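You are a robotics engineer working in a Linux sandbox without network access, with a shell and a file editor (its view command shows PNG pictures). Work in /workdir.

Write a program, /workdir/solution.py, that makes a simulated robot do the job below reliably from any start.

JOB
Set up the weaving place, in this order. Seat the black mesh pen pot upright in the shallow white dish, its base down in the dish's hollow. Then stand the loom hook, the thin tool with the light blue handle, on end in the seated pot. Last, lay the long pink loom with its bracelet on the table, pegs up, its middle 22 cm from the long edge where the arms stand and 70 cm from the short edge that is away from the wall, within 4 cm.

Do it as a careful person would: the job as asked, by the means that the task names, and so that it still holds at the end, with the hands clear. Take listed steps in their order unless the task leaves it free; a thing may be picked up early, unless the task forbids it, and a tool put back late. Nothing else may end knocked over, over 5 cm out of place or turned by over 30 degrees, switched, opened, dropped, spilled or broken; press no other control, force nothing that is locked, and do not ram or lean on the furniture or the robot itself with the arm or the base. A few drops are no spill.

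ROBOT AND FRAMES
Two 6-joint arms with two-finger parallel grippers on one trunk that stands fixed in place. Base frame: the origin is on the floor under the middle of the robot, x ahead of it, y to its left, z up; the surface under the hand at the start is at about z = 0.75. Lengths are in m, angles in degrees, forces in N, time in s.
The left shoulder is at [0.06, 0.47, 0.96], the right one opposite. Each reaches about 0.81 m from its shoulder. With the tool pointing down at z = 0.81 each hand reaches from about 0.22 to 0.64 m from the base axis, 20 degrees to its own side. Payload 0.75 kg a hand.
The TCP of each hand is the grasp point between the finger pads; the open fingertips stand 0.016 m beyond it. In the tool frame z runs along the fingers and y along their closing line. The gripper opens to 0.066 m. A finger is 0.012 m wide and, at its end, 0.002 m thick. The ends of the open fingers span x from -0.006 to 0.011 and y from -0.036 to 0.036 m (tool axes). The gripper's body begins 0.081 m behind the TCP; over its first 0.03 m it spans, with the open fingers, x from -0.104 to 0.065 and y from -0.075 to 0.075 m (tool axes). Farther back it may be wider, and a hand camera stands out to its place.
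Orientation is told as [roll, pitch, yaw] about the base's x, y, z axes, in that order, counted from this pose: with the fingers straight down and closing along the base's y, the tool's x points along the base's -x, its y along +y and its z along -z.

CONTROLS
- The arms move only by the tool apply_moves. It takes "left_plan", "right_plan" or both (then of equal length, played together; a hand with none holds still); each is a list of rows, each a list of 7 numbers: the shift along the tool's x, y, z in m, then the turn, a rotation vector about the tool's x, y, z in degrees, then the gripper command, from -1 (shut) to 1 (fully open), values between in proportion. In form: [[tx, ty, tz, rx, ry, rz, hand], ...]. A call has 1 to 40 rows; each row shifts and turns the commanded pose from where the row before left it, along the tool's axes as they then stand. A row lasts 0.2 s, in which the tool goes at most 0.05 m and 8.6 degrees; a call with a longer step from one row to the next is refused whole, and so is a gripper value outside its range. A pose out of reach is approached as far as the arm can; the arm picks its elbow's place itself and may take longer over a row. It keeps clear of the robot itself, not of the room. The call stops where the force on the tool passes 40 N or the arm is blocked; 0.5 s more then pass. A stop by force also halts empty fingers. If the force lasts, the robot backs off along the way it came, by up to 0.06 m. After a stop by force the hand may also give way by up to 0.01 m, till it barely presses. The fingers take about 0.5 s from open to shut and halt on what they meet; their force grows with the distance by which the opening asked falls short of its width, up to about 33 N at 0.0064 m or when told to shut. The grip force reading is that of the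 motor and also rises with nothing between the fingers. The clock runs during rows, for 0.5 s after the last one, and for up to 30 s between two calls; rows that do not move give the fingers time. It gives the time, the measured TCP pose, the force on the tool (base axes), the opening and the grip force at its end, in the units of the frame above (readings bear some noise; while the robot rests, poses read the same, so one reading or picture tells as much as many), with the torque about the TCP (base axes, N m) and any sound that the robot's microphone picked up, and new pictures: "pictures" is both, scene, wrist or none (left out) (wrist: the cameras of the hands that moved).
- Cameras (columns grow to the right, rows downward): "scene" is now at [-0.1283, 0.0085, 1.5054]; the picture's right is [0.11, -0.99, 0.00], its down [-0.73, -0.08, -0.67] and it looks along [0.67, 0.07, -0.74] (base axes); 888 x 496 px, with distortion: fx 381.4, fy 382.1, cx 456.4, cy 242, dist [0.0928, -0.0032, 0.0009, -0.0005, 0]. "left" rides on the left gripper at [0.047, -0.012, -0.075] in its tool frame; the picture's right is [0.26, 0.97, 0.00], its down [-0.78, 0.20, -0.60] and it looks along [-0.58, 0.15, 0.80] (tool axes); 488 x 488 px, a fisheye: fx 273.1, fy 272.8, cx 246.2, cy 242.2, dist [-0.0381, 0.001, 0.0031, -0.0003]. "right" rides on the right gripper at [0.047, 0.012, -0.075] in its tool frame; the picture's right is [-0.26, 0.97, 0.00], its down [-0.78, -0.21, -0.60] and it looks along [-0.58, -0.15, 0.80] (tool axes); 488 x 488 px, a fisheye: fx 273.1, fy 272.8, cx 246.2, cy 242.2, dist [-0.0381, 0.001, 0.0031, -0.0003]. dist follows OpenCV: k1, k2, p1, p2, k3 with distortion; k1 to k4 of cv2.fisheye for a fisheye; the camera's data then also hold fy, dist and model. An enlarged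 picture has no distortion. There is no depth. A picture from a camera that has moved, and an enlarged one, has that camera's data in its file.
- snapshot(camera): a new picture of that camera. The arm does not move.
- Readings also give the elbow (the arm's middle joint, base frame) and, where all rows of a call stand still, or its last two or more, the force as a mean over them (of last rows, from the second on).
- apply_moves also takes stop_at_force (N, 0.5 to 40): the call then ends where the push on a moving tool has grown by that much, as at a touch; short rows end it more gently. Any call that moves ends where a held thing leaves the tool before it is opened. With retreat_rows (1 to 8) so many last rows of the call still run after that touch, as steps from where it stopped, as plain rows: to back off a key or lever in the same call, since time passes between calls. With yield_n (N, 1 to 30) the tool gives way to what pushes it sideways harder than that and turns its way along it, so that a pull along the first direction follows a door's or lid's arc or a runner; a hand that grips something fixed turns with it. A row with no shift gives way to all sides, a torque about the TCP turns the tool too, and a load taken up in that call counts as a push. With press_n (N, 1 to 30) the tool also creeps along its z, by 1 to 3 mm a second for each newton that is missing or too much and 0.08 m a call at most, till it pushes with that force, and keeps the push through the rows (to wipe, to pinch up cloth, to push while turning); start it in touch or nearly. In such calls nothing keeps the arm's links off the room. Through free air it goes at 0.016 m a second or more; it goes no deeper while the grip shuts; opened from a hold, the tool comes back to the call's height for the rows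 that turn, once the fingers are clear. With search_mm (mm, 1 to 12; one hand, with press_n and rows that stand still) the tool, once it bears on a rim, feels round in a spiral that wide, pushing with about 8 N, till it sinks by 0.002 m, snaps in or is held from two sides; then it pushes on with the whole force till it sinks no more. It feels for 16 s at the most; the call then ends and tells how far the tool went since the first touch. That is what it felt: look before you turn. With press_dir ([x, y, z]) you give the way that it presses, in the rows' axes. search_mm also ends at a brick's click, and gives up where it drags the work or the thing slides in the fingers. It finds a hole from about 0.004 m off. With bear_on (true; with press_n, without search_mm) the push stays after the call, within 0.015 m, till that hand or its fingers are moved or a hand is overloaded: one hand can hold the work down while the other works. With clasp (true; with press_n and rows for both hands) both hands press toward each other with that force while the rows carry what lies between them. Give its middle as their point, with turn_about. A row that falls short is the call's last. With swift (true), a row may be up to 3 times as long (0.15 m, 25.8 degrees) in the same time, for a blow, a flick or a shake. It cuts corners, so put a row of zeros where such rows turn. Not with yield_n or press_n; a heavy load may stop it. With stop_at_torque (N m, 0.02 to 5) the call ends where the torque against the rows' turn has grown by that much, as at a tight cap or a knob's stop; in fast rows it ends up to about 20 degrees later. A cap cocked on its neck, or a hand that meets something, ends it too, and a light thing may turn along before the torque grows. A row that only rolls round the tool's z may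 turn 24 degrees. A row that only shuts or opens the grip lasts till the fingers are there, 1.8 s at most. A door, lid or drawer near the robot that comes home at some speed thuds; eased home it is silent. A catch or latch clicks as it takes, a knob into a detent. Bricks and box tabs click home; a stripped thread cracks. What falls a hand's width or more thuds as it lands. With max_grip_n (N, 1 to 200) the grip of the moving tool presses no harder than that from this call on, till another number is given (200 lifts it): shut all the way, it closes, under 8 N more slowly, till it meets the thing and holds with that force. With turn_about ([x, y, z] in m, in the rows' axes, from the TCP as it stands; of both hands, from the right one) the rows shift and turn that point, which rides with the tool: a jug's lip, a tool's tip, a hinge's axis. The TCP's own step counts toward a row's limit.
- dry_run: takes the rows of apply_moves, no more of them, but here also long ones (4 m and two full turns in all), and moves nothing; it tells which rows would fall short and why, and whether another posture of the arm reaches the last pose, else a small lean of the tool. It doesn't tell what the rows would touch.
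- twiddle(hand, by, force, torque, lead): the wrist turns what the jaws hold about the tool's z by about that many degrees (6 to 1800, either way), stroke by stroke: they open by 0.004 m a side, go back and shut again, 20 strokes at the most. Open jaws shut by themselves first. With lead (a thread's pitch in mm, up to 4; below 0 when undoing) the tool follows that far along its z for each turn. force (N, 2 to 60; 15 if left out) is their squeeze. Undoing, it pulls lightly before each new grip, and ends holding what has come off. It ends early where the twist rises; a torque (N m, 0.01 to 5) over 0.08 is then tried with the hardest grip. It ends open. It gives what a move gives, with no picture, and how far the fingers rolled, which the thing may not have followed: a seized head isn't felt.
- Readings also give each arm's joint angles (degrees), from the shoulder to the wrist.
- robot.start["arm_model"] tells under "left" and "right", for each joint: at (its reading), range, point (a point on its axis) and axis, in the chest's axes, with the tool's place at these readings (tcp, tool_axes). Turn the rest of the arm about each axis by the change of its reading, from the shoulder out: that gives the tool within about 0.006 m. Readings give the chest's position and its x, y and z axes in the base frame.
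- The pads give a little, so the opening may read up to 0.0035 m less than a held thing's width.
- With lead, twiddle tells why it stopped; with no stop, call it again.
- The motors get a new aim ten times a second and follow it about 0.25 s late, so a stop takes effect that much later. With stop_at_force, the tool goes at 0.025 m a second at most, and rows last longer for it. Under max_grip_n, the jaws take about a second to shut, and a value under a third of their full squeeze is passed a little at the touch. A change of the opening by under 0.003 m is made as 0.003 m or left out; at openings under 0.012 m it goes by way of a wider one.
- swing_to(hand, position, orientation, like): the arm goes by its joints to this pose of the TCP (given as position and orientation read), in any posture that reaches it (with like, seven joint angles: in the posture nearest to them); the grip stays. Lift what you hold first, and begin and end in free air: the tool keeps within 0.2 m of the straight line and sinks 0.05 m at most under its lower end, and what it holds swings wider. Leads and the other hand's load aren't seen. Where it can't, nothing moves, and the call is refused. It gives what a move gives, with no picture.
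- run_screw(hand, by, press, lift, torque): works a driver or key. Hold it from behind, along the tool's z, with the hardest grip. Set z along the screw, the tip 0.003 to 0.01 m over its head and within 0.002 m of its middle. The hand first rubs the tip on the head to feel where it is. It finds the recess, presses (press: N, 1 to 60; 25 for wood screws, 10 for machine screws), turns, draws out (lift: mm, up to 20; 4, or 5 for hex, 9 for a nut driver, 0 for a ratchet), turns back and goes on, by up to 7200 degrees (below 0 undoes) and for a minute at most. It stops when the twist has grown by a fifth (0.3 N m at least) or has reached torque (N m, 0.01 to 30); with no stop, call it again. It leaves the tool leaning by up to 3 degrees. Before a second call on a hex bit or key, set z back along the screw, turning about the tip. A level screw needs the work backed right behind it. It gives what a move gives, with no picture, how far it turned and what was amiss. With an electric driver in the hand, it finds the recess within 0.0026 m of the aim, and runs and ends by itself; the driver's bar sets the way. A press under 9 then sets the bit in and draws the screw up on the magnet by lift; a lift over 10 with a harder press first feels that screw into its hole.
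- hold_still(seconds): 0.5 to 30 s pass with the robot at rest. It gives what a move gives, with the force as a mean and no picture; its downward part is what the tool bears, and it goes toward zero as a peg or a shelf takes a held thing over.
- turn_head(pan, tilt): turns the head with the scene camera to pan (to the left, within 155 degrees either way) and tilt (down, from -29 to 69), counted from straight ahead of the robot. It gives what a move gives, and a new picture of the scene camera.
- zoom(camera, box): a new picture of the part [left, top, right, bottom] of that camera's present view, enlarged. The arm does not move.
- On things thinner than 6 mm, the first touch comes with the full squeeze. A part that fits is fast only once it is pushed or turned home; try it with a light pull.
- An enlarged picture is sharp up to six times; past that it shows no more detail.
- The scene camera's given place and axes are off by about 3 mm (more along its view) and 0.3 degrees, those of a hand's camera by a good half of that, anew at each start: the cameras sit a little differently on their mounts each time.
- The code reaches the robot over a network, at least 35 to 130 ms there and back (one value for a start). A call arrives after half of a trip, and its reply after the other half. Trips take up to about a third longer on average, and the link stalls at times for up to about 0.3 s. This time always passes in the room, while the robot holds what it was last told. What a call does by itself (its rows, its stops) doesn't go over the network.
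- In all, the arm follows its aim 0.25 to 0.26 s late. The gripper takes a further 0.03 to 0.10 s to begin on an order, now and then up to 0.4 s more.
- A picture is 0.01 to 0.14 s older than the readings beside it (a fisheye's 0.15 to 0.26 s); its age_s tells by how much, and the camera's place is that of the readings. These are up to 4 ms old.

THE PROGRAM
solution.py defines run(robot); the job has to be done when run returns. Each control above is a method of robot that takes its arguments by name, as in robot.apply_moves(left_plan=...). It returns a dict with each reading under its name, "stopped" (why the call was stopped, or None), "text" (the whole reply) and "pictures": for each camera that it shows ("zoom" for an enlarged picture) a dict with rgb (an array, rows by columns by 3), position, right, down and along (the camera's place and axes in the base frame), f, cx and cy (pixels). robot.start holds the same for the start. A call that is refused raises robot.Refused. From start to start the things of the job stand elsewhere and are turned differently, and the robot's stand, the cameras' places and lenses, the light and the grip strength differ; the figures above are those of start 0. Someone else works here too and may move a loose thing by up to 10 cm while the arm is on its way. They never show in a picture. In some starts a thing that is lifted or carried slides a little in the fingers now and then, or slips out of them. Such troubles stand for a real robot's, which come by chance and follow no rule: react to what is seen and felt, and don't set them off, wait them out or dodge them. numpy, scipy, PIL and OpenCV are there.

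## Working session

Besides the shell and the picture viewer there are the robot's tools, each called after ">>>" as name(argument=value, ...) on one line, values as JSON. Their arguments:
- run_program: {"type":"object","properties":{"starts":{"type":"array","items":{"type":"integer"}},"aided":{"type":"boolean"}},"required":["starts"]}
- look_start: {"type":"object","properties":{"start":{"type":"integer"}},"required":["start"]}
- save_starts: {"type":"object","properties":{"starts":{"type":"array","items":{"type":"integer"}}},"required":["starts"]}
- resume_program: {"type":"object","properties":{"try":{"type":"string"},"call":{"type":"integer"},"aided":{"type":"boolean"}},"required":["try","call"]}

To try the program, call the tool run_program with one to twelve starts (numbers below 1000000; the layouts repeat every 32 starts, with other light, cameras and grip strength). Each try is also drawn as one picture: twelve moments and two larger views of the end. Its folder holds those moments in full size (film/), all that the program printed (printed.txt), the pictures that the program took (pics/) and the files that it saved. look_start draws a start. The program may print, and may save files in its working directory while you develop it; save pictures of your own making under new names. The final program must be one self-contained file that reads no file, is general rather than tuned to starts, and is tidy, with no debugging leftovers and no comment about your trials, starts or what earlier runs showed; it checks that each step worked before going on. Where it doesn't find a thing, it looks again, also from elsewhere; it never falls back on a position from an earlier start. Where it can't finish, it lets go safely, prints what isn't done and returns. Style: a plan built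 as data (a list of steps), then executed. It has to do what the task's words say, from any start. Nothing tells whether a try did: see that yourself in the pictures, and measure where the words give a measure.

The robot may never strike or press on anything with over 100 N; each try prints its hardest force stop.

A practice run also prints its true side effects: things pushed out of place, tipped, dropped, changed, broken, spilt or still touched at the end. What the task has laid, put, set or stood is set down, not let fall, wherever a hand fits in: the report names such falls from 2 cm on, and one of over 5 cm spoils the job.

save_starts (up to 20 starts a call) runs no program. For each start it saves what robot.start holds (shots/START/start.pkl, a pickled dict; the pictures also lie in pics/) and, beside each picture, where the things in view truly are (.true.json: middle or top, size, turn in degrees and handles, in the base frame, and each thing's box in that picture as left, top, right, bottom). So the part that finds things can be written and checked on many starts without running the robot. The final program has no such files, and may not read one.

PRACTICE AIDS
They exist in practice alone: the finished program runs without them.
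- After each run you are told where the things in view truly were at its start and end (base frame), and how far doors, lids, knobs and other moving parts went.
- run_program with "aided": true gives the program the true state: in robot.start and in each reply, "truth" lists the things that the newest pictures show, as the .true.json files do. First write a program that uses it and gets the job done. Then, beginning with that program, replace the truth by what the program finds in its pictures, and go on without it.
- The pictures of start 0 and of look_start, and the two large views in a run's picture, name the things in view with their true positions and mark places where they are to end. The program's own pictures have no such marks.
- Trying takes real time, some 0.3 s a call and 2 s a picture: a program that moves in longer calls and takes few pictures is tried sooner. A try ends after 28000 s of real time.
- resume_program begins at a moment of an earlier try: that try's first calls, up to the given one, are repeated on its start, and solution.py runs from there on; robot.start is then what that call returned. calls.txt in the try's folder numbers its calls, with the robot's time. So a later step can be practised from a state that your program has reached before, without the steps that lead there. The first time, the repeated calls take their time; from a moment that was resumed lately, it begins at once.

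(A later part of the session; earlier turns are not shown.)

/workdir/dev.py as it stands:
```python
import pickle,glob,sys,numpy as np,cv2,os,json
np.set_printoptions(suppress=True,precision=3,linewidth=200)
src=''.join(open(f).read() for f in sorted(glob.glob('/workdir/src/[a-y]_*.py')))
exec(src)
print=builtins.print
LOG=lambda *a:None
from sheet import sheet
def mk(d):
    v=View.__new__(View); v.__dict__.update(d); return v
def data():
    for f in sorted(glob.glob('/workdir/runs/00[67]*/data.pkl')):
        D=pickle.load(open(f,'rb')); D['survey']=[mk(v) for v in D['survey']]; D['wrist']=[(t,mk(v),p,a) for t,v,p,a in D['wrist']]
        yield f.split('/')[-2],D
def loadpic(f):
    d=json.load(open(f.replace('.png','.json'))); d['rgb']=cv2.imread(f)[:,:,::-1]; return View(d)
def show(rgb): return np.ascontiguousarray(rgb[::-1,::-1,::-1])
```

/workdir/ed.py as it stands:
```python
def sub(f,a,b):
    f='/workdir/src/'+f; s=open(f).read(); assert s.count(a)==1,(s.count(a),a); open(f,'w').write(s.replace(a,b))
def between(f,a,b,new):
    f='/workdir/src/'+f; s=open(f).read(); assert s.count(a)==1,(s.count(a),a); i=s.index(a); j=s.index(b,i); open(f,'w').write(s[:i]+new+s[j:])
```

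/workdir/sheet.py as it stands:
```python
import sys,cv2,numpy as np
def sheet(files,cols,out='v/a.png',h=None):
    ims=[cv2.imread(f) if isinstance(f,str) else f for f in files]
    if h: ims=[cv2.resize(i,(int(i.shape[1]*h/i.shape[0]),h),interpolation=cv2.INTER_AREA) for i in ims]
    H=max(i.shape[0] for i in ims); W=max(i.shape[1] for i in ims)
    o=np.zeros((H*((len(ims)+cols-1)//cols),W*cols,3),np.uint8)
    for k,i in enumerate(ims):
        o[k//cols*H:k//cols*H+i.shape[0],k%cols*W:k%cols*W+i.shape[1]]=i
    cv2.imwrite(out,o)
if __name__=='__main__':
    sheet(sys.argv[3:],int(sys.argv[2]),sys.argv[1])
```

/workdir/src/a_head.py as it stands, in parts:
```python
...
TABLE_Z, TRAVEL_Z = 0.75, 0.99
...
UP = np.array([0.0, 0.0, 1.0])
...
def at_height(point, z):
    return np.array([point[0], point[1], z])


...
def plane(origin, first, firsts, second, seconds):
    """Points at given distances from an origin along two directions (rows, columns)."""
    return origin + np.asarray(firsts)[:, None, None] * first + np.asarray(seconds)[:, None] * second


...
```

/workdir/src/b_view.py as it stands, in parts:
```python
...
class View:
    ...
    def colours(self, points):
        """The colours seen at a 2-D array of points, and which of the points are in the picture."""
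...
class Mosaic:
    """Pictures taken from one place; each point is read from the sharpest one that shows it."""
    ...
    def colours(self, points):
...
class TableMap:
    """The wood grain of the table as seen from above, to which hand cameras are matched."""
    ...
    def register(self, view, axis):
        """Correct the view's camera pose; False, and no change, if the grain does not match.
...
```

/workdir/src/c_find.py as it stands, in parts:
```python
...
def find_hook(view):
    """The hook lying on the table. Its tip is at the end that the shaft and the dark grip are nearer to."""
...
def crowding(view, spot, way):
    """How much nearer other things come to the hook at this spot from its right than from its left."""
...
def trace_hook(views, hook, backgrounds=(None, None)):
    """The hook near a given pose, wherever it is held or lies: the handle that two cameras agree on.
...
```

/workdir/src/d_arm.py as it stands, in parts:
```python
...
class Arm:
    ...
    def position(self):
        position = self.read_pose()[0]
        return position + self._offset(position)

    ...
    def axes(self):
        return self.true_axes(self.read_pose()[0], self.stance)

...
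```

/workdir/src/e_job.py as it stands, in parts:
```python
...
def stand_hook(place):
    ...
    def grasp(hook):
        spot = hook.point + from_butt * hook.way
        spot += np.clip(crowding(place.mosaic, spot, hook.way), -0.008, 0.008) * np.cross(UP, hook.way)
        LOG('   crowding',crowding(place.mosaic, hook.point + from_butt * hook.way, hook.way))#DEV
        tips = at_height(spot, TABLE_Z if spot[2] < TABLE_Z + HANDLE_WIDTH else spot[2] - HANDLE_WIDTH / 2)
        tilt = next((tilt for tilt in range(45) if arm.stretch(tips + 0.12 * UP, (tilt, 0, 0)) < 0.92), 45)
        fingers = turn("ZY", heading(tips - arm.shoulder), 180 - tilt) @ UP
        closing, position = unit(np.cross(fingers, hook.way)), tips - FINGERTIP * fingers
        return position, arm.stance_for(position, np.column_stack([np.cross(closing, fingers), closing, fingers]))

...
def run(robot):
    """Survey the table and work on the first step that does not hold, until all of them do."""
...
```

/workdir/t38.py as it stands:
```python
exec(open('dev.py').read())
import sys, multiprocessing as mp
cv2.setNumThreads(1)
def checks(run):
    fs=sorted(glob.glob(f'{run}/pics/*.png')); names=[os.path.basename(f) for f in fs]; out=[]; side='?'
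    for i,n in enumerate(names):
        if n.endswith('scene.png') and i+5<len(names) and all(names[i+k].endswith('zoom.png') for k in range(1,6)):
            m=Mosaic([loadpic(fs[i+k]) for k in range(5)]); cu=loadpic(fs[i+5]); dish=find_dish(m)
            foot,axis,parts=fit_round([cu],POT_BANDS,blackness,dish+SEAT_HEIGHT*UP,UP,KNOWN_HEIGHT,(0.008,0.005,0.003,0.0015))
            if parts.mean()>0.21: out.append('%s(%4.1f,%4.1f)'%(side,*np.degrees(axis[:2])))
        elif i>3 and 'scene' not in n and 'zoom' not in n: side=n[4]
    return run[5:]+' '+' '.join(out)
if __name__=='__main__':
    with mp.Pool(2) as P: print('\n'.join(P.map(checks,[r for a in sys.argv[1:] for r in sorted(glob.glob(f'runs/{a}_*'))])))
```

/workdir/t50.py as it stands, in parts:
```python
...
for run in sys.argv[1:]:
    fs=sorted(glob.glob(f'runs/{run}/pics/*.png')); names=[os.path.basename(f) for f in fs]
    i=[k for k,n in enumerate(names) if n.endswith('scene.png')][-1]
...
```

```bash
cd /workdir && sed -n '50,100p' runs/030_start320/calls.txt | cut -c1-200; ls runs/030_start320/pics | tr '\n' ' '; python t38.py 030
```

```text
50 70.1 s apply_moves
51 70.9 s apply_moves
52 76.5 s apply_moves
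53 77.3 s apply_moves
54 80.1 s apply_moves
55 80.9 s apply_moves
56 83.0 s apply_moves
57 83.7 s apply_moves
58 85.6 s apply_moves
59 87.2 s apply_moves
60 88.6 s apply_moves
61 90.4 s swing_to
62 93.2 s apply_moves
63 95.0 s swing_to
64 96.1 s turn_head
65 97.2 s hold_still
66 97.3 s snapshot
67 97.4 s zoom
68 97.5 s zoom
69 97.6 s zoom
70 97.7 s zoom
71 99.2 s zoom
72 99.5 s zoom
73 104.6 s apply_moves
74 105.4 s apply_moves
75 110.8 s apply_moves
76 111.6 s apply_moves
77 114.4 s apply_moves
78 115.2 s apply_moves
79 117.4 s apply_moves
80 118.2 s apply_moves
81 120.0 s apply_moves
82 121.6 s apply_moves
83 123.0 s apply_moves
84 124.2 s apply_moves
85 125.3 s apply_moves
86 126.5 s apply_moves
87 128.1 s apply_moves
88 129.5 s apply_moves
89 131.7 s apply_moves
90 136.7 s apply_moves
91 139.5 s apply_moves
92 141.3 s apply_moves
93 142.1 s apply_moves
94 142.8 s zoom
95 143.1 s zoom
96 144.9 s apply_moves
97 145.7 s apply_moves
98 146.4 s zoom
99 148.7 s apply_moves
100 149.5 s apply_moves
000_left.json 000_left.png 000_right.json 000_right.png 000_scene.json 000_scene.png 003_scene.json 003_scene.png 005_scene.json 005_scene.png 006_zoom.json 006_zoom.png 007_zoom.json 007_zoom.png 008_zoom.json 008_zoom.png 009_zoom.json 009_zoom.png 010_zoom.json 010_zoom.png 013_right.json 013_right.png 015_right.json 015_right.png 016_zoom.json 016_zoom.png 019_right.json 019_right.png 020_zoom.json 020_zoom.png 028_right.json 028_right.png 029_zoom.json 029_zoom.png 033_right.json 033_right.png 034_zoom.json 034_zoom.png 036_right.json 036_right.png 038_zoom.json 038_zoom.png 049_scene.json 049_scene.png 051_scene.json 051_scene.png 052_zoom.json 052_zoom.png 053_zoom.json 053_zoom.png 054_zoom.json 054_zoom.png 055_zoom.json 055_zoom.png 056_zoom.json 056_zoom.png 057_zoom.json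 057_zoom.png 060_left.json 060_left.png 063_right.json 063_right.png 065_right.json 065_right.png 068_right.json 068_right.png 077_scene.json 077_scene.png 079_scene.json 079_scene.png 080_zoom.json 080_zoom.png 081_zoom.json 081_zoom.png 082_zoom.json 082_zoom.png 083_zoom.json 083_zoom.png 084_zoom.json 084_zoom.png 085_zoom.json 085_zoom.png 088_left.json 088_left.png 091_right.json 091_right.png 093_right.json 093_right.png 096_right.json 096_right.png 112_left.json 112_left.png 113_zoom.json 113_zoom.png 114_zoom.json 114_zoom.png 116_left.json 116_left.png 117_zoom.json 117_zoom.png 120_left.json 120_left.png 121_zoom.json 121_zoom.png 130_scene.json 130_scene.png 132_scene.json 132_scene.png 133_zoom.json 133_zoom.png 134_zoom.json 134_zoom.png 135_zoom.json 135_zoom.png 136_zoom.json 136_zoom.png 137_zoom.json 137_zoom.png 138_zoom.json 138_zoom.png 140_right.json 140_right.png 143_right.json 143_right.png 145_right.json 145_right.png 158_right.json 158_right.png 167_scene.json 167_scene.png 169_scene.json 169_scene.png 170_zoom.json 170_zoom.png 171_zoom.json 171_zoom.png 172_zoom.json 172_zoom.png 173_zoom.json 173_zoom.png 174_zoom.json 174_zoom.png 175_zoom.json 175_zoom.png 176_zoom.json 176_zoom.png 030_start311 l( 0.7, 1.0) l(-1.4, 0.8) r( 0.6, 1.2)
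030_start312 l( 0.0, 2.6) l( 0.2, 2.6) r( 0.5, 2.6)
030_start313 l(-0.6,-0.4) l(-2.3,-0.5) r(-0.7,-0.4)
030_start314 r(-0.3,-2.0) l(-0.5,-2.5) r(-0.3,-2.0)
030_start315 l( 0.7, 0.6) l( 0.1, 0.3) r( 0.3, 0.4)
030_start316 l(-0.4,-0.1) r(-0.5,-0.0) l(-2.6,-0.4) r(-0.7, 0.0)
030_start317 l( 0.0, 0.7) l(-0.8, 0.4) r(-0.6, 0.6)
030_start318 l(-0.8,-1.2) l(-2.6,-2.1) r(-0.8,-1.2)
030_start319 l( 1.8,-0.2) l( 1.4,-0.9) r( 2.0,-0.9)
030_start320 r(-4.3, 1.8) r(-4.2, 1.6) l(-4.6,-0.2) r(-5.0, 0.3)
030_start322 r( 0.5,-3.6) l(-1.6,-2.5) r( 1.0,-3.1)
030_start323 r(-0.0,-0.4) l( 0.0,-0.2) r( 0.1,-0.4)
```

View /workdir/runs/030_start320/film.png

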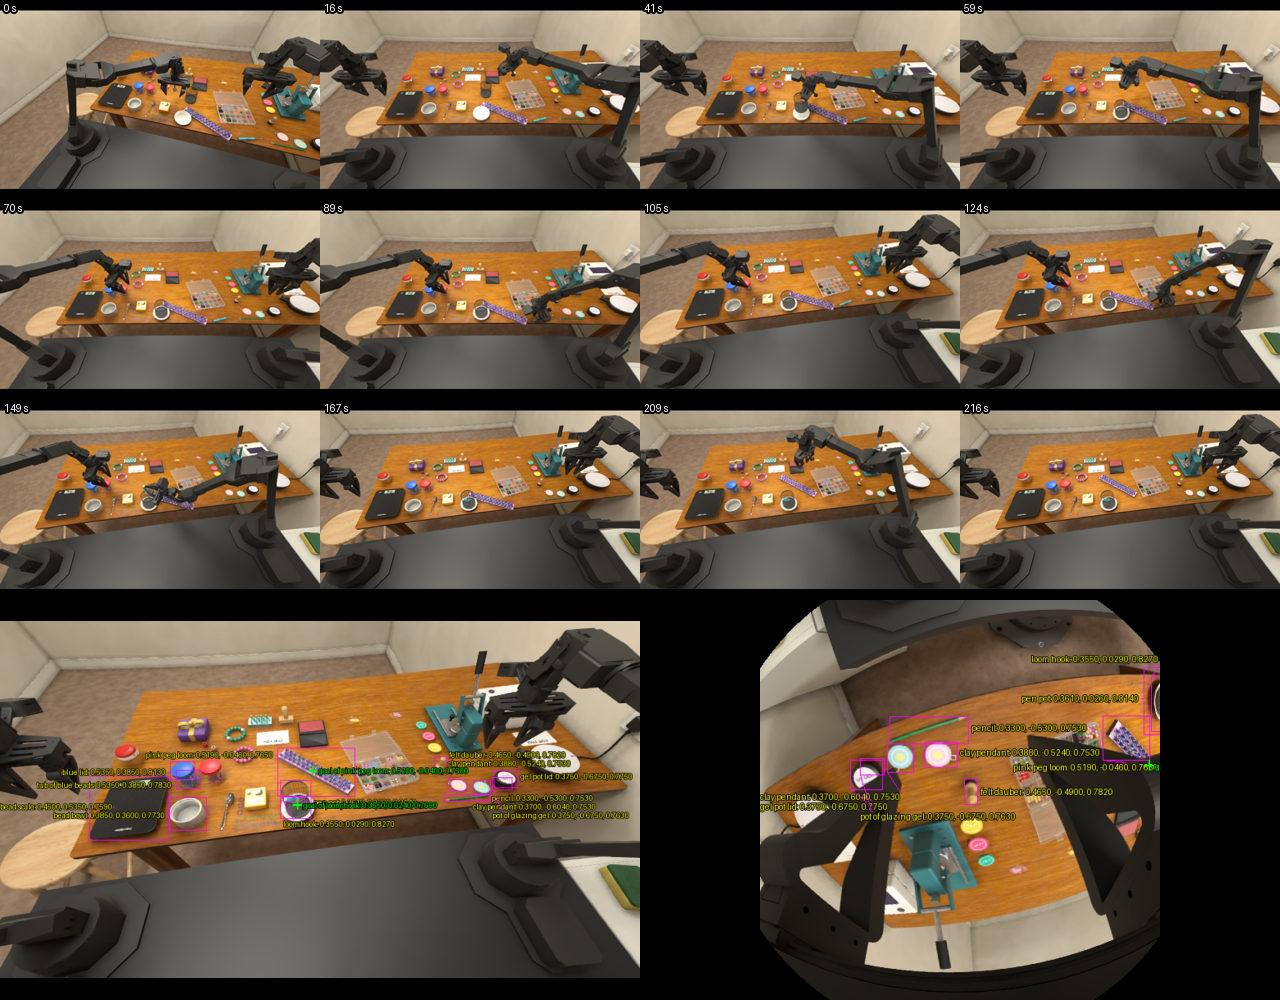

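```bash
cd /workdir && cat dev.py; cat runs/030_start320/pics/068_right.json; grep -n "LOG" src/d_arm.py src/e_job.py | cut -c1-220; cat > t51.py <<'EOF'
exec(open('dev.py').read())
LOG=lambda *a:print('     ',*a)
d='runs/030_start320/pics/'
ims=[]
for sc,looks in ((51,(63,65,68)),(79,(91,93,96))):
    m=Mosaic([loadpic(d+f'{sc:03d}_scene.png')]+[loadpic(d+f'{sc+k:03d}_zoom.png') for k in (1,2,3,4)])
    T=TableMap(m); hook=find_hook(m); print(hook)
    row=[]
    for l in looks:
        v=loadpic(d+f'{l:03d}_right.png'); p0,a0=v.position.copy(),v.axes.copy()
        ok=T.register(v,v.axes[:,2])
        print(l,ok,p0,(v.position-p0)*1000,Rotation.from_matrix(v.axes@a0.T).as_rotvec(degrees=True))
        print(trace_hook([m,v],hook)); row.append(v.rgb[...,::-1])
    ims.append(np.hstack(row))
cv2.imwrite('v/a.png',np.vstack(ims))
EOF
python t51.py
```

```text
import pickle,glob,sys,numpy as np,cv2,os,json
np.set_printoptions(suppress=True,precision=3,linewidth=200)
src=''.join(open(f).read() for f in sorted(glob.glob('/workdir/src/[a-y]_*.py')))
exec(src)
print=builtins.print
LOG=lambda *a:None
from sheet import sheet
def mk(d):
    v=View.__new__(View); v.__dict__.update(d); return v
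def data():
    for f in sorted(glob.glob('/workdir/runs/00[67]*/data.pkl')):
        D=pickle.load(open(f,'rb')); D['survey']=[mk(v) for v in D['survey']]; D['wrist']=[(t,mk(v),p,a) for t,v,p,a in D['wrist']]
        yield f.split('/')[-2],D
def loadpic(f):
    d=json.load(open(f.replace('.png','.json'))); d['rgb']=cv2.imread(f)[:,:,::-1]; return View(d)
def show(rgb): return np.ascontiguousarray(rgb[::-1,::-1,::-1])
{"position": [0.3227, -0.3594, 0.8935], "right": [-0.9947, -0.0973, -0.0319], "down": [-0.0982, 0.8168, 0.5685], "along": [-0.0293, 0.5686, -0.8221], "f": 273.1, "cx": 246.2, "cy": 242.2, "fy": 272.8, "dist": [-0.0381, 0.001, 0.0031, -0.0003], "model": "fisheye", "age_s": 0.181}src/d_arm.py:139:        LOG('   look',self.side,view.matched,1000*self.shift,Rotation.from_matrix(self.twist).as_rotvec(degrees=True))#DEV
src/d_arm.py:168:                LOG('   STOP',[(k,v) for k,v in self.reply.items() if k.startswith(self.side) or k in ('time','stopped')],self.reply['text'].split(chr(10))[-2:])#DEV
src/d_arm.py:197:        LOG('   move',self.reply['time'],self.side,position,stance.round(1),'err',(1000*(self.position-position)).round(1),(self.stance-stance).round(1),'open',self.opening)#DEV
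src/d_arm.py:208:        LOG('   touched',1000*(touched-position[2]),self.reply.get(self.side+'_mean force'))#DEV
src/e_job.py:77:        LOG('   closed',arm.opening,arm.reply[arm.side+'_gripper_force'])#DEV
src/e_job.py:104:    LOG('   seated?',1000*(place.pot.foot-place.dish),np.degrees(place.pot.axis[:2]))#DEV
src/e_job.py:149:        LOG('   engaged',(lambda h:(h.foot - FINGERTIP * UP) @ h.axis + POT_HEIGHT)(arm.to_tool(pot)),arm.to_tool(pot))#DEV
src/e_job.py:169:        LOG('   dish',1000*(seen-dish))#DEV
src/e_job.py:206:        LOG('   crowding',crowding(place.mosaic, hook.point + from_butt * hook.way, hook.way))#DEV
src/e_job.py:220:        LOG('   ways',hook.way,seen and seen.way)#DEV
src/e_job.py:221:        LOG('   from butt',seen and (arm.position - seen.point) @ seen.way)#DEV
src/e_job.py:293:    LOG('   laid?',place.loom.point,place.loom_place,heading(place.loom.way))#DEV
src/e_job.py:322:    LOG('   goal',1000*(goal.point-place.loom_place),heading(goal.way),heading(loom.way))#DEV
         hook votes -19.576388959459827 -20.934522745149184 0.08972064297077169
Bar(point=array([ 0.305, -0.302,  0.756]), way=array([ 0.289, -0.957,  0.   ]))
63 True [ 0.29  -0.38   1.065] [-3.94  -7.841  2.016] [ 2.179  2.267 -2.075]
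         trace_hook [((468), (470), 470, 91), ((517), (517), 517, 86)] [-2.623 -1.861 -1.06 ] [-0.093 -0.013 -0.897]
Bar(point=array([ 0.302, -0.304,  0.756]), way=array([ 0.287, -0.958, -0.016]))
65 True [ 0.322 -0.358  0.942] [-4.818 -8.546  0.934] [ 1.858  1.907 -3.136]
         trace_hook [((468), (470), 470, 90), ((538), (538), 538, 88)] [-2.04  -1.462 -2.461] [-0.229 -0.061 -0.601]
Bar(point=array([ 0.303, -0.303,  0.754]), way=array([ 0.285, -0.959, -0.01 ]))
68 True [ 0.323 -0.359  0.893] [-4.31  -8.695  1.296] [ 1.557  1.877 -3.356]
         trace_hook [((467), (470), 470, 90), ((534), (537), 537, 89)] [-1.925 -1.477 -2.617] [-0.429 -0.125 -0.081]
Bar(point=array([ 0.303, -0.303,  0.753]), way=array([ 0.281, -0.96 , -0.001]))
         hook votes -19.580405739570946 -20.94789494522794 0.08953082557064912
Bar(point=array([ 0.307, -0.299,  0.756]), way=array([ 0.282, -0.959, -0.   ]))
91 True [ 0.283 -0.38   1.065] [-4.913 -6.474  1.803] [ 2.18   2.272 -2.12 ]
         trace_hook [((467), (467), 467, 90), ((519), (519), 519, 86)] [-2.538 -2.121 -1.208] [-0.193 -0.056 -0.157]
Bar(point=array([ 0.304, -0.301,  0.755]), way=array([ 0.279, -0.96 , -0.003]))
93 True [ 0.322 -0.359  0.944] [-5.49  -6.761  1.017] [ 1.836  1.885 -3.141]
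         trace_hook [((467), (467), 467, 90), ((526), (527), 527, 88)] [-2.011 -1.572 -2.556] [-0.332 -0.095  0.203]
Bar(point=array([ 0.305, -0.3  ,  0.753]), way=array([ 0.277, -0.961,  0.004]))
96 True [ 0.323 -0.36   0.894] [-5.388 -7.149  1.026] [ 1.557  1.87  -3.374]
         trace_hook [((467), (467), 467, 90), ((542), (546), 546, 89)] [-1.962 -1.745 -2.459] [-0.247 -0.071  0.074]
Bar(point=array([ 0.305, -0.3  ,  0.753]), way=array([ 0.278, -0.961,  0.001]))
```

View /workdir/v/a.png

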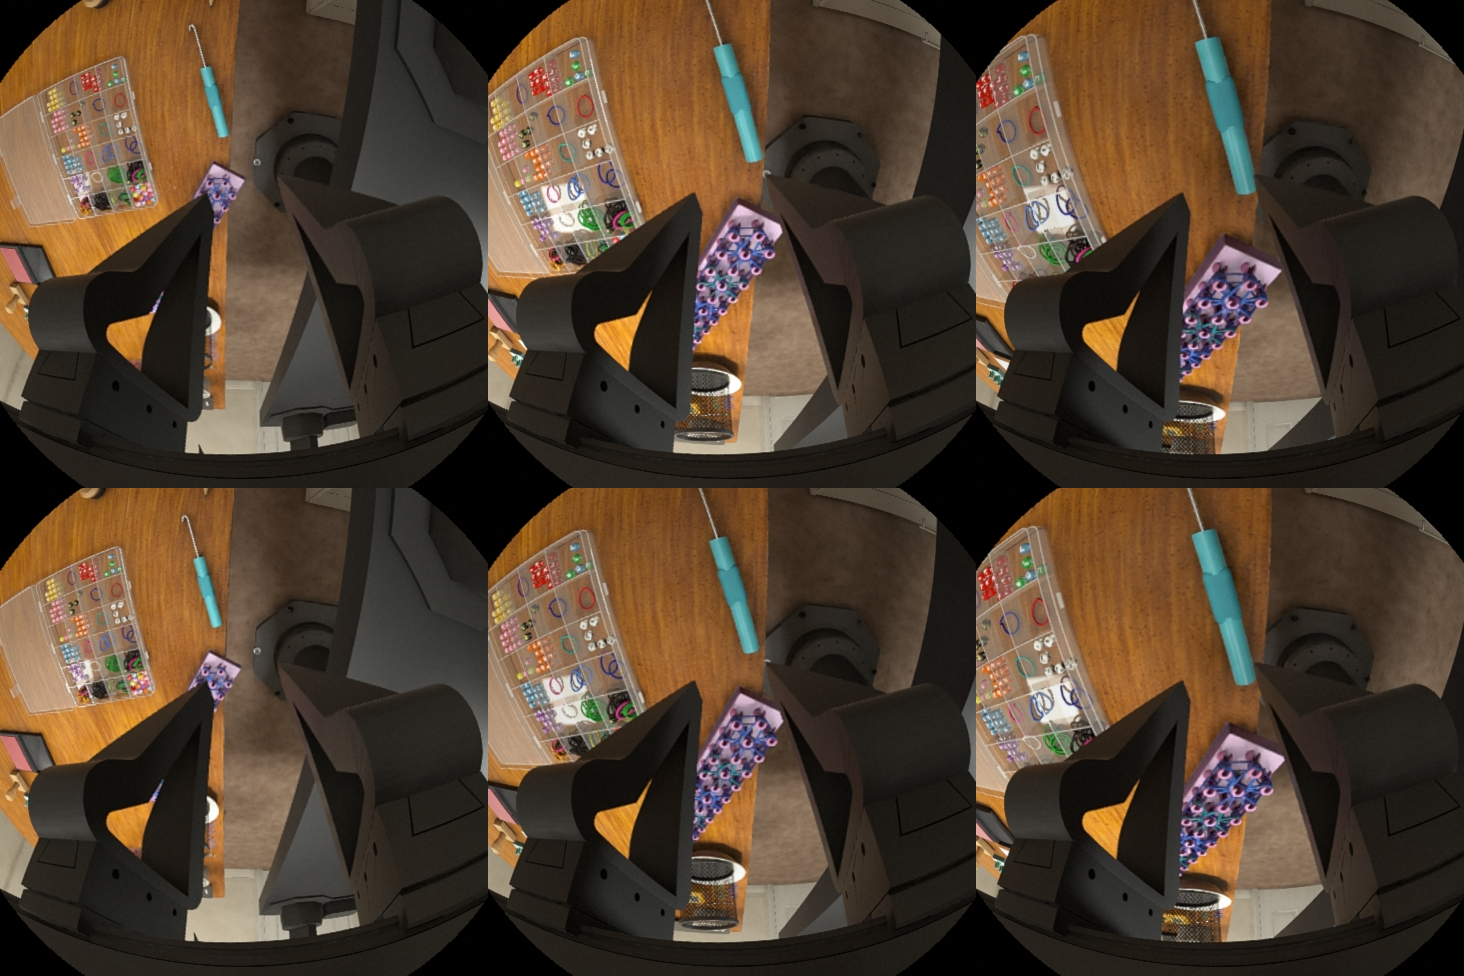

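```bash
cd /workdir && grep -n "def crowding" -A 10 src/c_find.py; cat > t52.py <<'EOF'
exec(open('dev.py').read())
import sys, multiprocessing as mp
cv2.setNumThreads(1)
def checks(run):
    fs=sorted(glob.glob(f'{run}/pics/*.png')); names=[os.path.basename(f) for f in fs]; out=[]
    for i,n in enumerate(names):
        if n.endswith('scene.png') and i+11<len(names) and all(names[i+k].endswith('zoom.png') for k in range(1,7)) and names[i+7].endswith('left.png') and names[i+10].endswith('right.png'):
            m=Mosaic([loadpic(fs[i+k]) for k in range(5)]); hook=find_hook(m)
            if hook is None: continue
            T=TableMap(m); v=loadpic(fs[i+10])
            if not T.register(v,v.axes[:,2]): continue
            h=trace_hook([m,v],hook)
            if h is None: continue
            spot=h.point+0.02*h.way
            out.append((run[5:],i,m,spot,h.way,crowding(m,spot,h.way)))
    res=[]
    for r,i,m,spot,way,c in out:
        s=np.arange(-60,61)/2000
        im=m.colours(plane(at_height(spot,TABLE_Z),way,s,np.cross(UP,way),s))[0]
        res.append((r,i,spot,way,c,im))
    return res
if __name__=='__main__':
    with mp.Pool(2) as P: R=sum(P.map(checks,[r for a in sys.argv[1:] for r in sorted(glob.glob(f'runs/{a}_*'))]),[])
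    pickle.dump(R,open('/tmp/crowd.pkl','wb'))
    ims=[]
    for r,i,spot,way,c,im in R:
        if abs(c)>0.0025:
            print(r,i,spot,way,round(c*1000,1))
            im=cv2.resize(np.ascontiguousarray(im[...,::-1]),(242,242)); sh=np.clip(c,-0.008,0.008)
            for sg in (-1,1):
                x=int(121+4000*(sh+sg*0.014)); cv2.line(im,(x,97),(x,145),(0,0,255),2)
            cv2.putText(im,f'{r[-7:]} {c*1000:.0f}',(3,15),0,0.5,(255,255,255),1); ims.append(im)
    print(len(R))
    while len(ims)%6: ims.append(np.zeros_like(ims[0]))
    cv2.imwrite('v/a.png',np.vstack([np.hstack(ims[k:k+6]) for k in range(0,len(ims),6)]))
EOF
time python t52.py 024 026 027 029 030
```

```text
205:def crowding(view, spot, way):
206-    """How much nearer other things come to the hook at this spot from its right than from its left."""
207-    across = np.arange(-25, 26) / 1000
208-    rgb, _ = view.colours(plane(at_height(spot, TABLE_Z), way, across[15:-15], np.cross(UP, way), across))
209-    taken = (~is_wood(rgb) & shrink(~is_handle(rgb), 7)).mean(0) > 0.3
210-    left, right = (np.abs(across[taken & (across * sign > HANDLE_WIDTH / 2)]).min(initial=0.025) for sign in (1, -1))
211-    return left - right
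212-
213-
214-def trace_hook(views, hook, backgrounds=(None, None)):
215-    """The hook near a given pose, wherever it is held or lies: the handle that two cameras agree on.
027_start224 22 [ 0.314 -0.313  0.752] [ 0.279 -0.96   0.025] 10.0
030_start320 22 [ 0.309 -0.322  0.753] [ 0.281 -0.96  -0.001] 9.0
030_start320 34 [ 0.31  -0.32   0.754] [ 0.278 -0.961  0.001] 6.0
65
real	1m23.366s
user	2m23.565s
sys	0m9.594s
```

View /workdir/v/a.png

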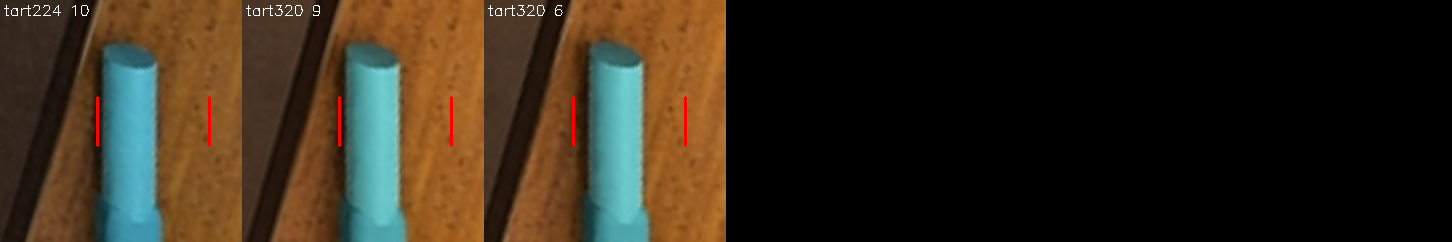

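```bash
cd /workdir && grep -r "crowding" runs/*/log.txt | awk '{v=$NF; if (v<0) v=-v; if (v>0.0025) print $0}' | cut -c1-120; for d in runs/0*; do if grep -q "def crowding" $d/solution.py 2>/dev/null; then echo $d; break; fi; done; ls runs | cut -c1-3 | uniq -c | tr '\n' ' '; ls runs | grep -E '^01[2-7]' | tr '\n' ' '; grep -H "missed the hook\|force on the tool" runs/*/printed.txt | cut -c1-200
```

```text
runs/020_start123/log.txt:   crowding -0.003
runs/020_start123/log.txt:   crowding -0.003
runs/016_start11
      1 004       4 006       5 007       8 012       4 013       6 015      12 016       6 017      12 018      12 019       3 020      12 021       4 022       4 023      12 024       1 025      12 026      12 027       1 028      12 029      12 030 012_start0 012_start1 012_start10 012_start4 012_start6 012_start7 012_start8 012_start9 013_start1 013_start10 013_start6 013_start7 015_start1 015_start10 015_start15 015_start25 015_start29 015_start6 016_start11 016_start12 016_start13 016_start16 016_start17 016_start18 016_start19 016_start21 016_start22 016_start23 016_start24 016_start26 017_start28 017_start30 017_start31 017_start49 017_start51 017_start58 runs/015_start25/printed.txt:Trouble: the fingers missed the hook
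runs/019_start120/printed.txt:Trouble: the fingers missed the hook
runs/027_start224/printed.txt:Trouble: the fingers missed the hook
runs/030_start320/printed.txt:Trouble: the right arm stopped: stopped in row 5 (right hand): the force on the tool passed its limit at 51 N (the readings are from after the stop); the commanded pose i
```

```bash
cd /workdir && cat runs/015_start25/printed.txt; grep -v "move\|look" runs/015_start25/log.txt | cut -c1-200 | sed -n '1,60p'; ls runs/015_start25/pics | grep png | tr '\n' ' '; cat runs/019_start120/printed.txt;  ls runs/019_start120/pics | grep png | tr '\n' ' '
```

```text
Trouble: the right arm stopped: stopped in row 4 (right hand): the held thing left the tool; the commanded pose is now the measured one
Trouble: the fingers missed the hook
Trouble: the right arm stopped: stopped in row 3 (right hand): the held thing left the tool; the commanded pose is now the measured one
   dish fits [np.float64(0.99), np.float64(0.17), np.float64(0.26)]
   trace_pot [0.12] [0.01 0.17 0.18] [-24.5 -13.3   0. ] [12.7  9.4]
   trace_pot [0.73 0.1  0.11 0.07] [0.96 0.72 0.51] [ 1.2  0.9 -0. ] [ 0.9 -0.4]
   seated? [243.661  65.005   0.   ] [ 0.92  -0.443]
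   TRUTH pot est-true [-0.  -0.5 -0. ] tilt 0 yaw 170.0 [0.75, 0.848]
Going to seat the pen pot in the dish.
   trace_pot [0.61] [0.81 0.82 0.62 0.64 0.51 0.25] [ 0.8  0.2 -0.9] [ 0.9 -0.5]
   trace_pot [0.62] [0.64 0.81 0.57 0.76 0.75 0.22] [ 0.5 -0.6  0.4] [ 0.3 -0.2]
   closed 0.007 24.4
   trace_pot [0.47 0.47] [0.47 0.44 0.5  0.54 0.51 0.36] [ 0.9  1.7 -4.5] [-1.8  1.7]
   TRUTH held pot est-true [ 0.8 -0.1 -1.3] tilt 3 yaw 163.0 [0.796, 0.898]
   engaged 0.02 Pot(foot=array([ 0.067, -0.037,  0.061]), axis=array([-0.709,  0.009, -0.705]))
   trace_pot [0.37 0.36] [0.32 0.39 0.31 0.51 0.35 0.35] [-4.3  3.1  0.4] [ 1. -0.]
   TRUTH held pot est-true [ 1.  -0.7 -0.3] tilt 0 yaw 144.0 [0.794, 0.893]
   engaged 0.019 Pot(foot=array([ 0.067, -0.038,  0.061]), axis=array([-0.712,  0.02 , -0.701]))
   dish fits [np.float64(0.69)]
   dish [ 0.623 -0.385  0.   ]
   trace_pot [0.34 0.36] [0.21 0.44 0.29 0.43 0.35 0.46] [-3.8  3.7 -0. ] [-0.3 -0.9]
   TRUTH held pot est-true [-0.6 -2.1  0.3] tilt 1 yaw 144.0 [0.777, 0.876]
   engaged 0.019 Pot(foot=array([ 0.068, -0.039,  0.06 ]), axis=array([-0.713,  0.012, -0.701]))
   TRUTH pot down est-true [-0.5 -2.1 -0.7] tilt 1 yaw 145.0 [0.765, 0.864]
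   dish fits [np.float64(0.97), np.float64(0.17), np.float64(0.15)]
   trace_pot [0.54] [0.58 0.58 0.44] [-1.3 -0.8 -0. ] [-0.5  0.2]
   seated? [-1.28  -0.805 15.   ] [-0.457  0.175]
   TRUTH pot est-true [ 0.3 -1.9 -0. ] tilt 1 yaw 144.0 [0.764, 0.864]
   standing cover 0.0 [0.006 0.    0.004] [0.25  0.003 0.968]
Going to stand the loom hook in the pot.
   hook votes -20.414 -21.864 0.087
   trace_hook [((489), (491), 500, 87), ((497), (497), 497, 87)] [-1.826 -1.205 -2.152] [-0.452  0.002 -0.378]
   trace_hook [((491), (492), 492, 87), ((521), (521), 521, 88)] [ 0.323 -0.16  -0.318] [ 0.012 -0.     0.101]
   touched -0.821 [4.05, 3.31, 5.93]
   closed 0.011 25.4
   TRUTH hook taken est-true [ 2.1 -0.2 -2.6] tilt 0 yaw -89.0 [0.75, 0.762]
   STOP [('stopped', 'stopped in row 4 (right hand): the held thing left the tool; the commanded pose is now the measured one'), ('time', 85.7), ('right_position', [0.3903, -0.2961, 0.8826]), ('right_
Trouble: the right arm stopped: stopped in row 4 (right hand): the held thing left the tool; the commanded pose is now the measured one
   dish fits [np.float64(0.99), np.float64(0.24), np.float64(0.17)]
   trace_pot [0.53] [0.46 0.71 0.42] [0.6 0.2 0. ] [-2.2 -0.7]
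   seated? [ 0.644  0.21  15.   ] [-2.192 -0.715]
   TRUTH pot est-true [ 0.4 -1.5 -0. ] tilt 1 yaw 144.0 [0.764, 0.864]
   standing cover 0.0 [ 0.006 -0.     0.004] [ 0.222 -0.012  0.975]
Going to stand the loom hook in the pot.
   hook votes -21.864 -20.41 0.085
   trace_hook [((517), (520), 544, 85), ((511), (511), 511, 86)] [-1.726 -1.228 -1.332] [-0.156  0.034  0.012]
   trace_hook [((517), (520), 544, 86), ((525), (526), 526, 88)] [ 0.188  0.001 -0.224] [ 0.167 -0.034 -0.283]
   touched 14.756 [-0.56, 0.48, 26.59]
   closed 0.0 19.3
Trouble: the fingers missed the hook
   dish fits [np.float64(0.97), np.float64(0.21), np.float64(0.17)]
   trace_pot [0.57] [0.51 0.78 0.42] [0.7 0.4 0. ] [-2.2 -0.8]
   seated? [ 0.688  0.436 15.   ] [-2.244 -0.807]
   TRUTH pot est-true [ 0.9 -1.5 -0. ] tilt 1 yaw 144.0 [0.764, 0.864]
   standing cover 0.0 [ 0.006 -0.     0.004] [ 0.221 -0.014  0.975]
Going to stand the loom hook in the pot.
   hook votes -20.429 -21.903 0.086
   trace_hook [((507), (508), 526, 86), ((513), (513), 513, 86)] [-1.718 -1.256 -1.407] [ 0.018  0.002 -0.576]
   trace_hook [((508), (509), 530, 86), ((530), (530), 530, 88)] [ 0.122 -0.018 -0.063] [-0.164  0.034  0.339]
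   touched 3.458 [3.35, 2.9, 12.39]
   closed 0.01 25.0
   TRUTH hook taken est-true [ 3.1  0.2 -1.6] tilt 180 yaw -102.0 [0.75, 0.762]
   STOP [('stopped', 'stopped in row 3 (right hand): the held thing left the tool; the commanded pose is now the measured one'), ('time', 160.0), ('right_position', [0.4399, -0.2859, 0.8039]), ('right
000_left.png 000_right.png 000_scene.png 003_scene.png 005_scene.png 006_zoom.png 007_zoom.png 008_zoom.png 009_zoom.png 010_zoom.png 011_scene.png 013_left.png 016_left.png 017_zoom.png 019_left.png 020_zoom.png 028_left.png 029_zoom.png 030_scene.png 034_left.png 035_zoom.png 036_scene.png 038_left.png 039_zoom.png 040_scene.png 043_scene.png 050_scene.png 052_scene.png 053_zoom.png 054_zoom.png 055_zoom.png 056_zoom.png 057_zoom.png 058_scene.png 059_zoom.png 062_left.png 065_right.png 067_right.png 070_right.png 077_scene.png 087_scene.png 089_scene.png 090_zoom.png 091_zoom.png 092_zoom.png 093_zoom.png 094_zoom.png 095_scene.png 096_zoom.png 098_left.png 101_right.png 104_right.png 106_right.png 118_scene.png 120_scene.png 121_zoom.png 122_zoom.png 123_zoom.png 124_zoom.png 125_zoom.png 126_scene.png 127_zoom.png 129_left.png 132_right.png 134_right.png 136_right.png 143_scene.png 150_scene.png 152_scene.png 153_zoom.png 154_zoom.png 155_zoom.png 156_zoom.png 157_zoom.png 158_scene.png 159_zoom.png 161_left.png 164_right.png 166_right.png 168_right.png 176_scene.png 183_left.png 184_zoom.png 185_scene.png 186_zoom.png 188_left.png 189_zoom.png 190_scene.png 192_left.png 193_zoom.png 194_scene.png 197_scene.png 203_scene.png 205_scene.png 206_zoom.png 207_zoom.png 208_zoom.png 209_zoom.png 210_zoom.png 211_scene.png 212_zoom.png 214_right.png 216_right.png 218_right.png 230_right.png 231_scene.png 234_scene.png 240_scene.png 242_scene.png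 243_zoom.png 244_zoom.png 245_zoom.png 246_zoom.png 247_zoom.png 248_scene.png 249_zoom.png Going to seat the pen pot in the dish.
Going to stand the loom hook in the pot.
Trouble: the fingers missed the hook
Going to stand the loom hook in the pot.
Going to lay the loom in its place.
000_left.png 000_right.png 000_scene.png 003_scene.png 005_scene.png 006_zoom.png 007_zoom.png 008_zoom.png 009_zoom.png 010_zoom.png 013_left.png 015_left.png 016_zoom.png 019_left.png 020_zoom.png 028_left.png 029_zoom.png 033_left.png 034_zoom.png 036_left.png 038_zoom.png 049_scene.png 051_scene.png 052_zoom.png 053_zoom.png 054_zoom.png 055_zoom.png 056_zoom.png 057_zoom.png 060_left.png 063_right.png 065_right.png 068_right.png 081_scene.png 083_scene.png 084_zoom.png 085_zoom.png 086_zoom.png 087_zoom.png 088_zoom.png 089_zoom.png 092_left.png 095_right.png 097_right.png 100_right.png 113_left.png 114_zoom.png 115_zoom.png 118_left.png 119_zoom.png 121_left.png 122_zoom.png 132_scene.png 134_scene.png 135_zoom.png 136_zoom.png 137_zoom.png 138_zoom.png 139_zoom.png 140_zoom.png 142_right.png 145_right.png 147_right.png 160_right.png 169_scene.png 171_scene.png 172_zoom.png 173_zoom.png 174_zoom.png 175_zoom.png 176_zoom.png 177_zoom.png 
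```

```bash
cd /workdir && cat > t53.py <<'EOF'
exec(open('dev.py').read())
ims=[];ims2=[]
for d,sc,l in (('015_start25',89,106),('015_start25',120,136),('019_start120',51,68),('019_start120',83,100)):
    d=f'runs/{d}/pics/'
    m=Mosaic([loadpic(d+f'{sc:03d}_scene.png')]+[loadpic(d+f'{sc+k:03d}_zoom.png') for k in (1,2,3,4)])
    T=TableMap(m); hook=find_hook(m); v=loadpic(d+f'{l:03d}_right.png'); ok=T.register(v,v.axes[:,2]); h=trace_hook([m,v],hook)
    spot=h.point+0.02*h.way; c=crowding(m,spot,h.way); print(d,ok,h,c)
    s=np.arange(-90,91)/2000
    for view,L in ((m,ims),(v,ims2)):
        im=view.colours(plane(at_height(spot,TABLE_Z+0.005),h.way,s,np.cross(UP,h.way),s))[0]
        im=cv2.resize(np.ascontiguousarray(im[...,::-1]),(362,362))
        for sh,col,y in ((np.clip(c,-0.008,0.008),(0,0,255),157),(np.clip(c/2,-0.005,0.005),(0,255,0),181)):
            for sg in (-1,1):
                x=int(181+4000*(sh+sg*0.014)); cv2.line(im,(x,y),(x,y+24),col,2)
        L.append(im)
cv2.imwrite('v/a.png',np.vstack([np.hstack(ims),np.hstack(ims2)]))
EOF
python t53.py
```

```text
runs/015_start25/pics/ True Bar(point=array([ 0.444, -0.272,  0.755]), way=array([-0.209, -0.978, -0.002])) -0.008
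runs/015_start25/pics/ True Bar(point=array([ 0.445, -0.273,  0.755]), way=array([-0.208, -0.978, -0.008])) -0.006000000000000002
runs/019_start120/pics/ True Bar(point=array([ 0.366, -0.452,  0.755]), way=array([-0.025,  1.   ,  0.001])) 0.0
runs/019_start120/pics/ True Bar(point=array([ 0.358, -0.402,  0.755]), way=array([-0.04 ,  0.999,  0.003])) 0.0
```

View /workdir/v/a.png

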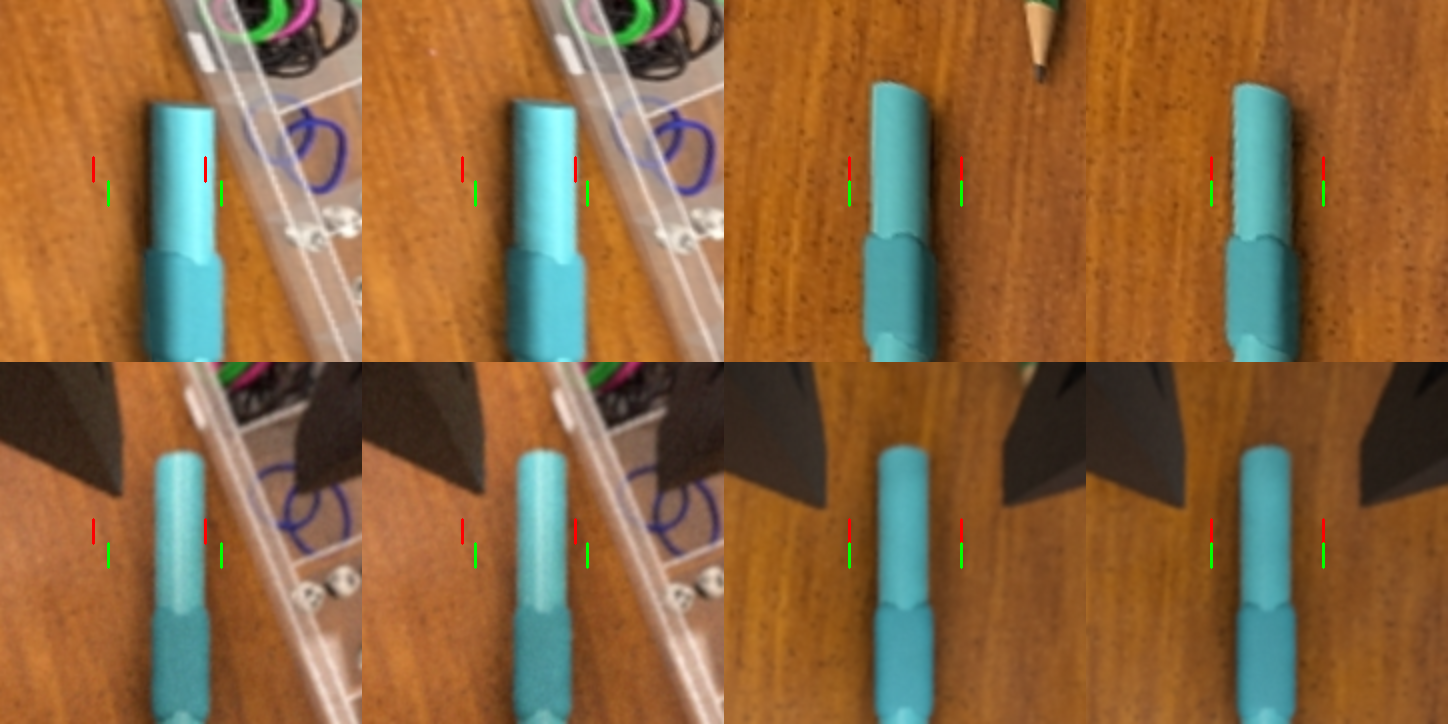

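```bash
cd /workdir && python - <<'EOF'
from ed import *
sub('c_find.py','''def crowding(view, spot, way):
    """How much nearer other things come to the hook at this spot from its right than from its left."""
''','''def dodge(view, spot, way):
    """The sideways shift that brings a finger down midway between the hook and a thing close beside it."""
''')
sub('c_find.py','''    return left - right
''','''    return np.clip((left - right) / 2, -0.005, 0.005) * np.cross(UP, way)
''')
sub('e_job.py','''        spot += np.clip(crowding(place.mosaic, spot, hook.way), -0.008, 0.008) * np.cross(UP, hook.way)
''','''        spot += dodge(place.mosaic, spot, hook.way)
''')
sub('e_job.py','''LOG('   crowding',crowding(place.mosaic, hook.point + from_butt * hook.way, hook.way))''','''LOG('   dodge',1000*dodge(place.mosaic, hook.point + from_butt * hook.way, hook.way))''')
EOF
./build.sh final && python lint.py && cp solution.py final_031.py && diff final_028.py final_031.py
```

```text
1198 solution.py
452,453c452,453
< def crowding(view, spot, way):
<     """How much nearer other things come to the hook at this spot from its right than from its left."""
---
> def dodge(view, spot, way):
>     """The sideways shift that brings a finger down midway between the hook and a thing close beside it."""
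458c458
<     return left - right
---
>     return np.clip((left - right) / 2, -0.005, 0.005) * np.cross(UP, way)
1028c1028
<         spot += np.clip(crowding(place.mosaic, spot, hook.way), -0.008, 0.008) * np.cross(UP, hook.way)
---
>         spot += dodge(place.mosaic, spot, hook.way)
```

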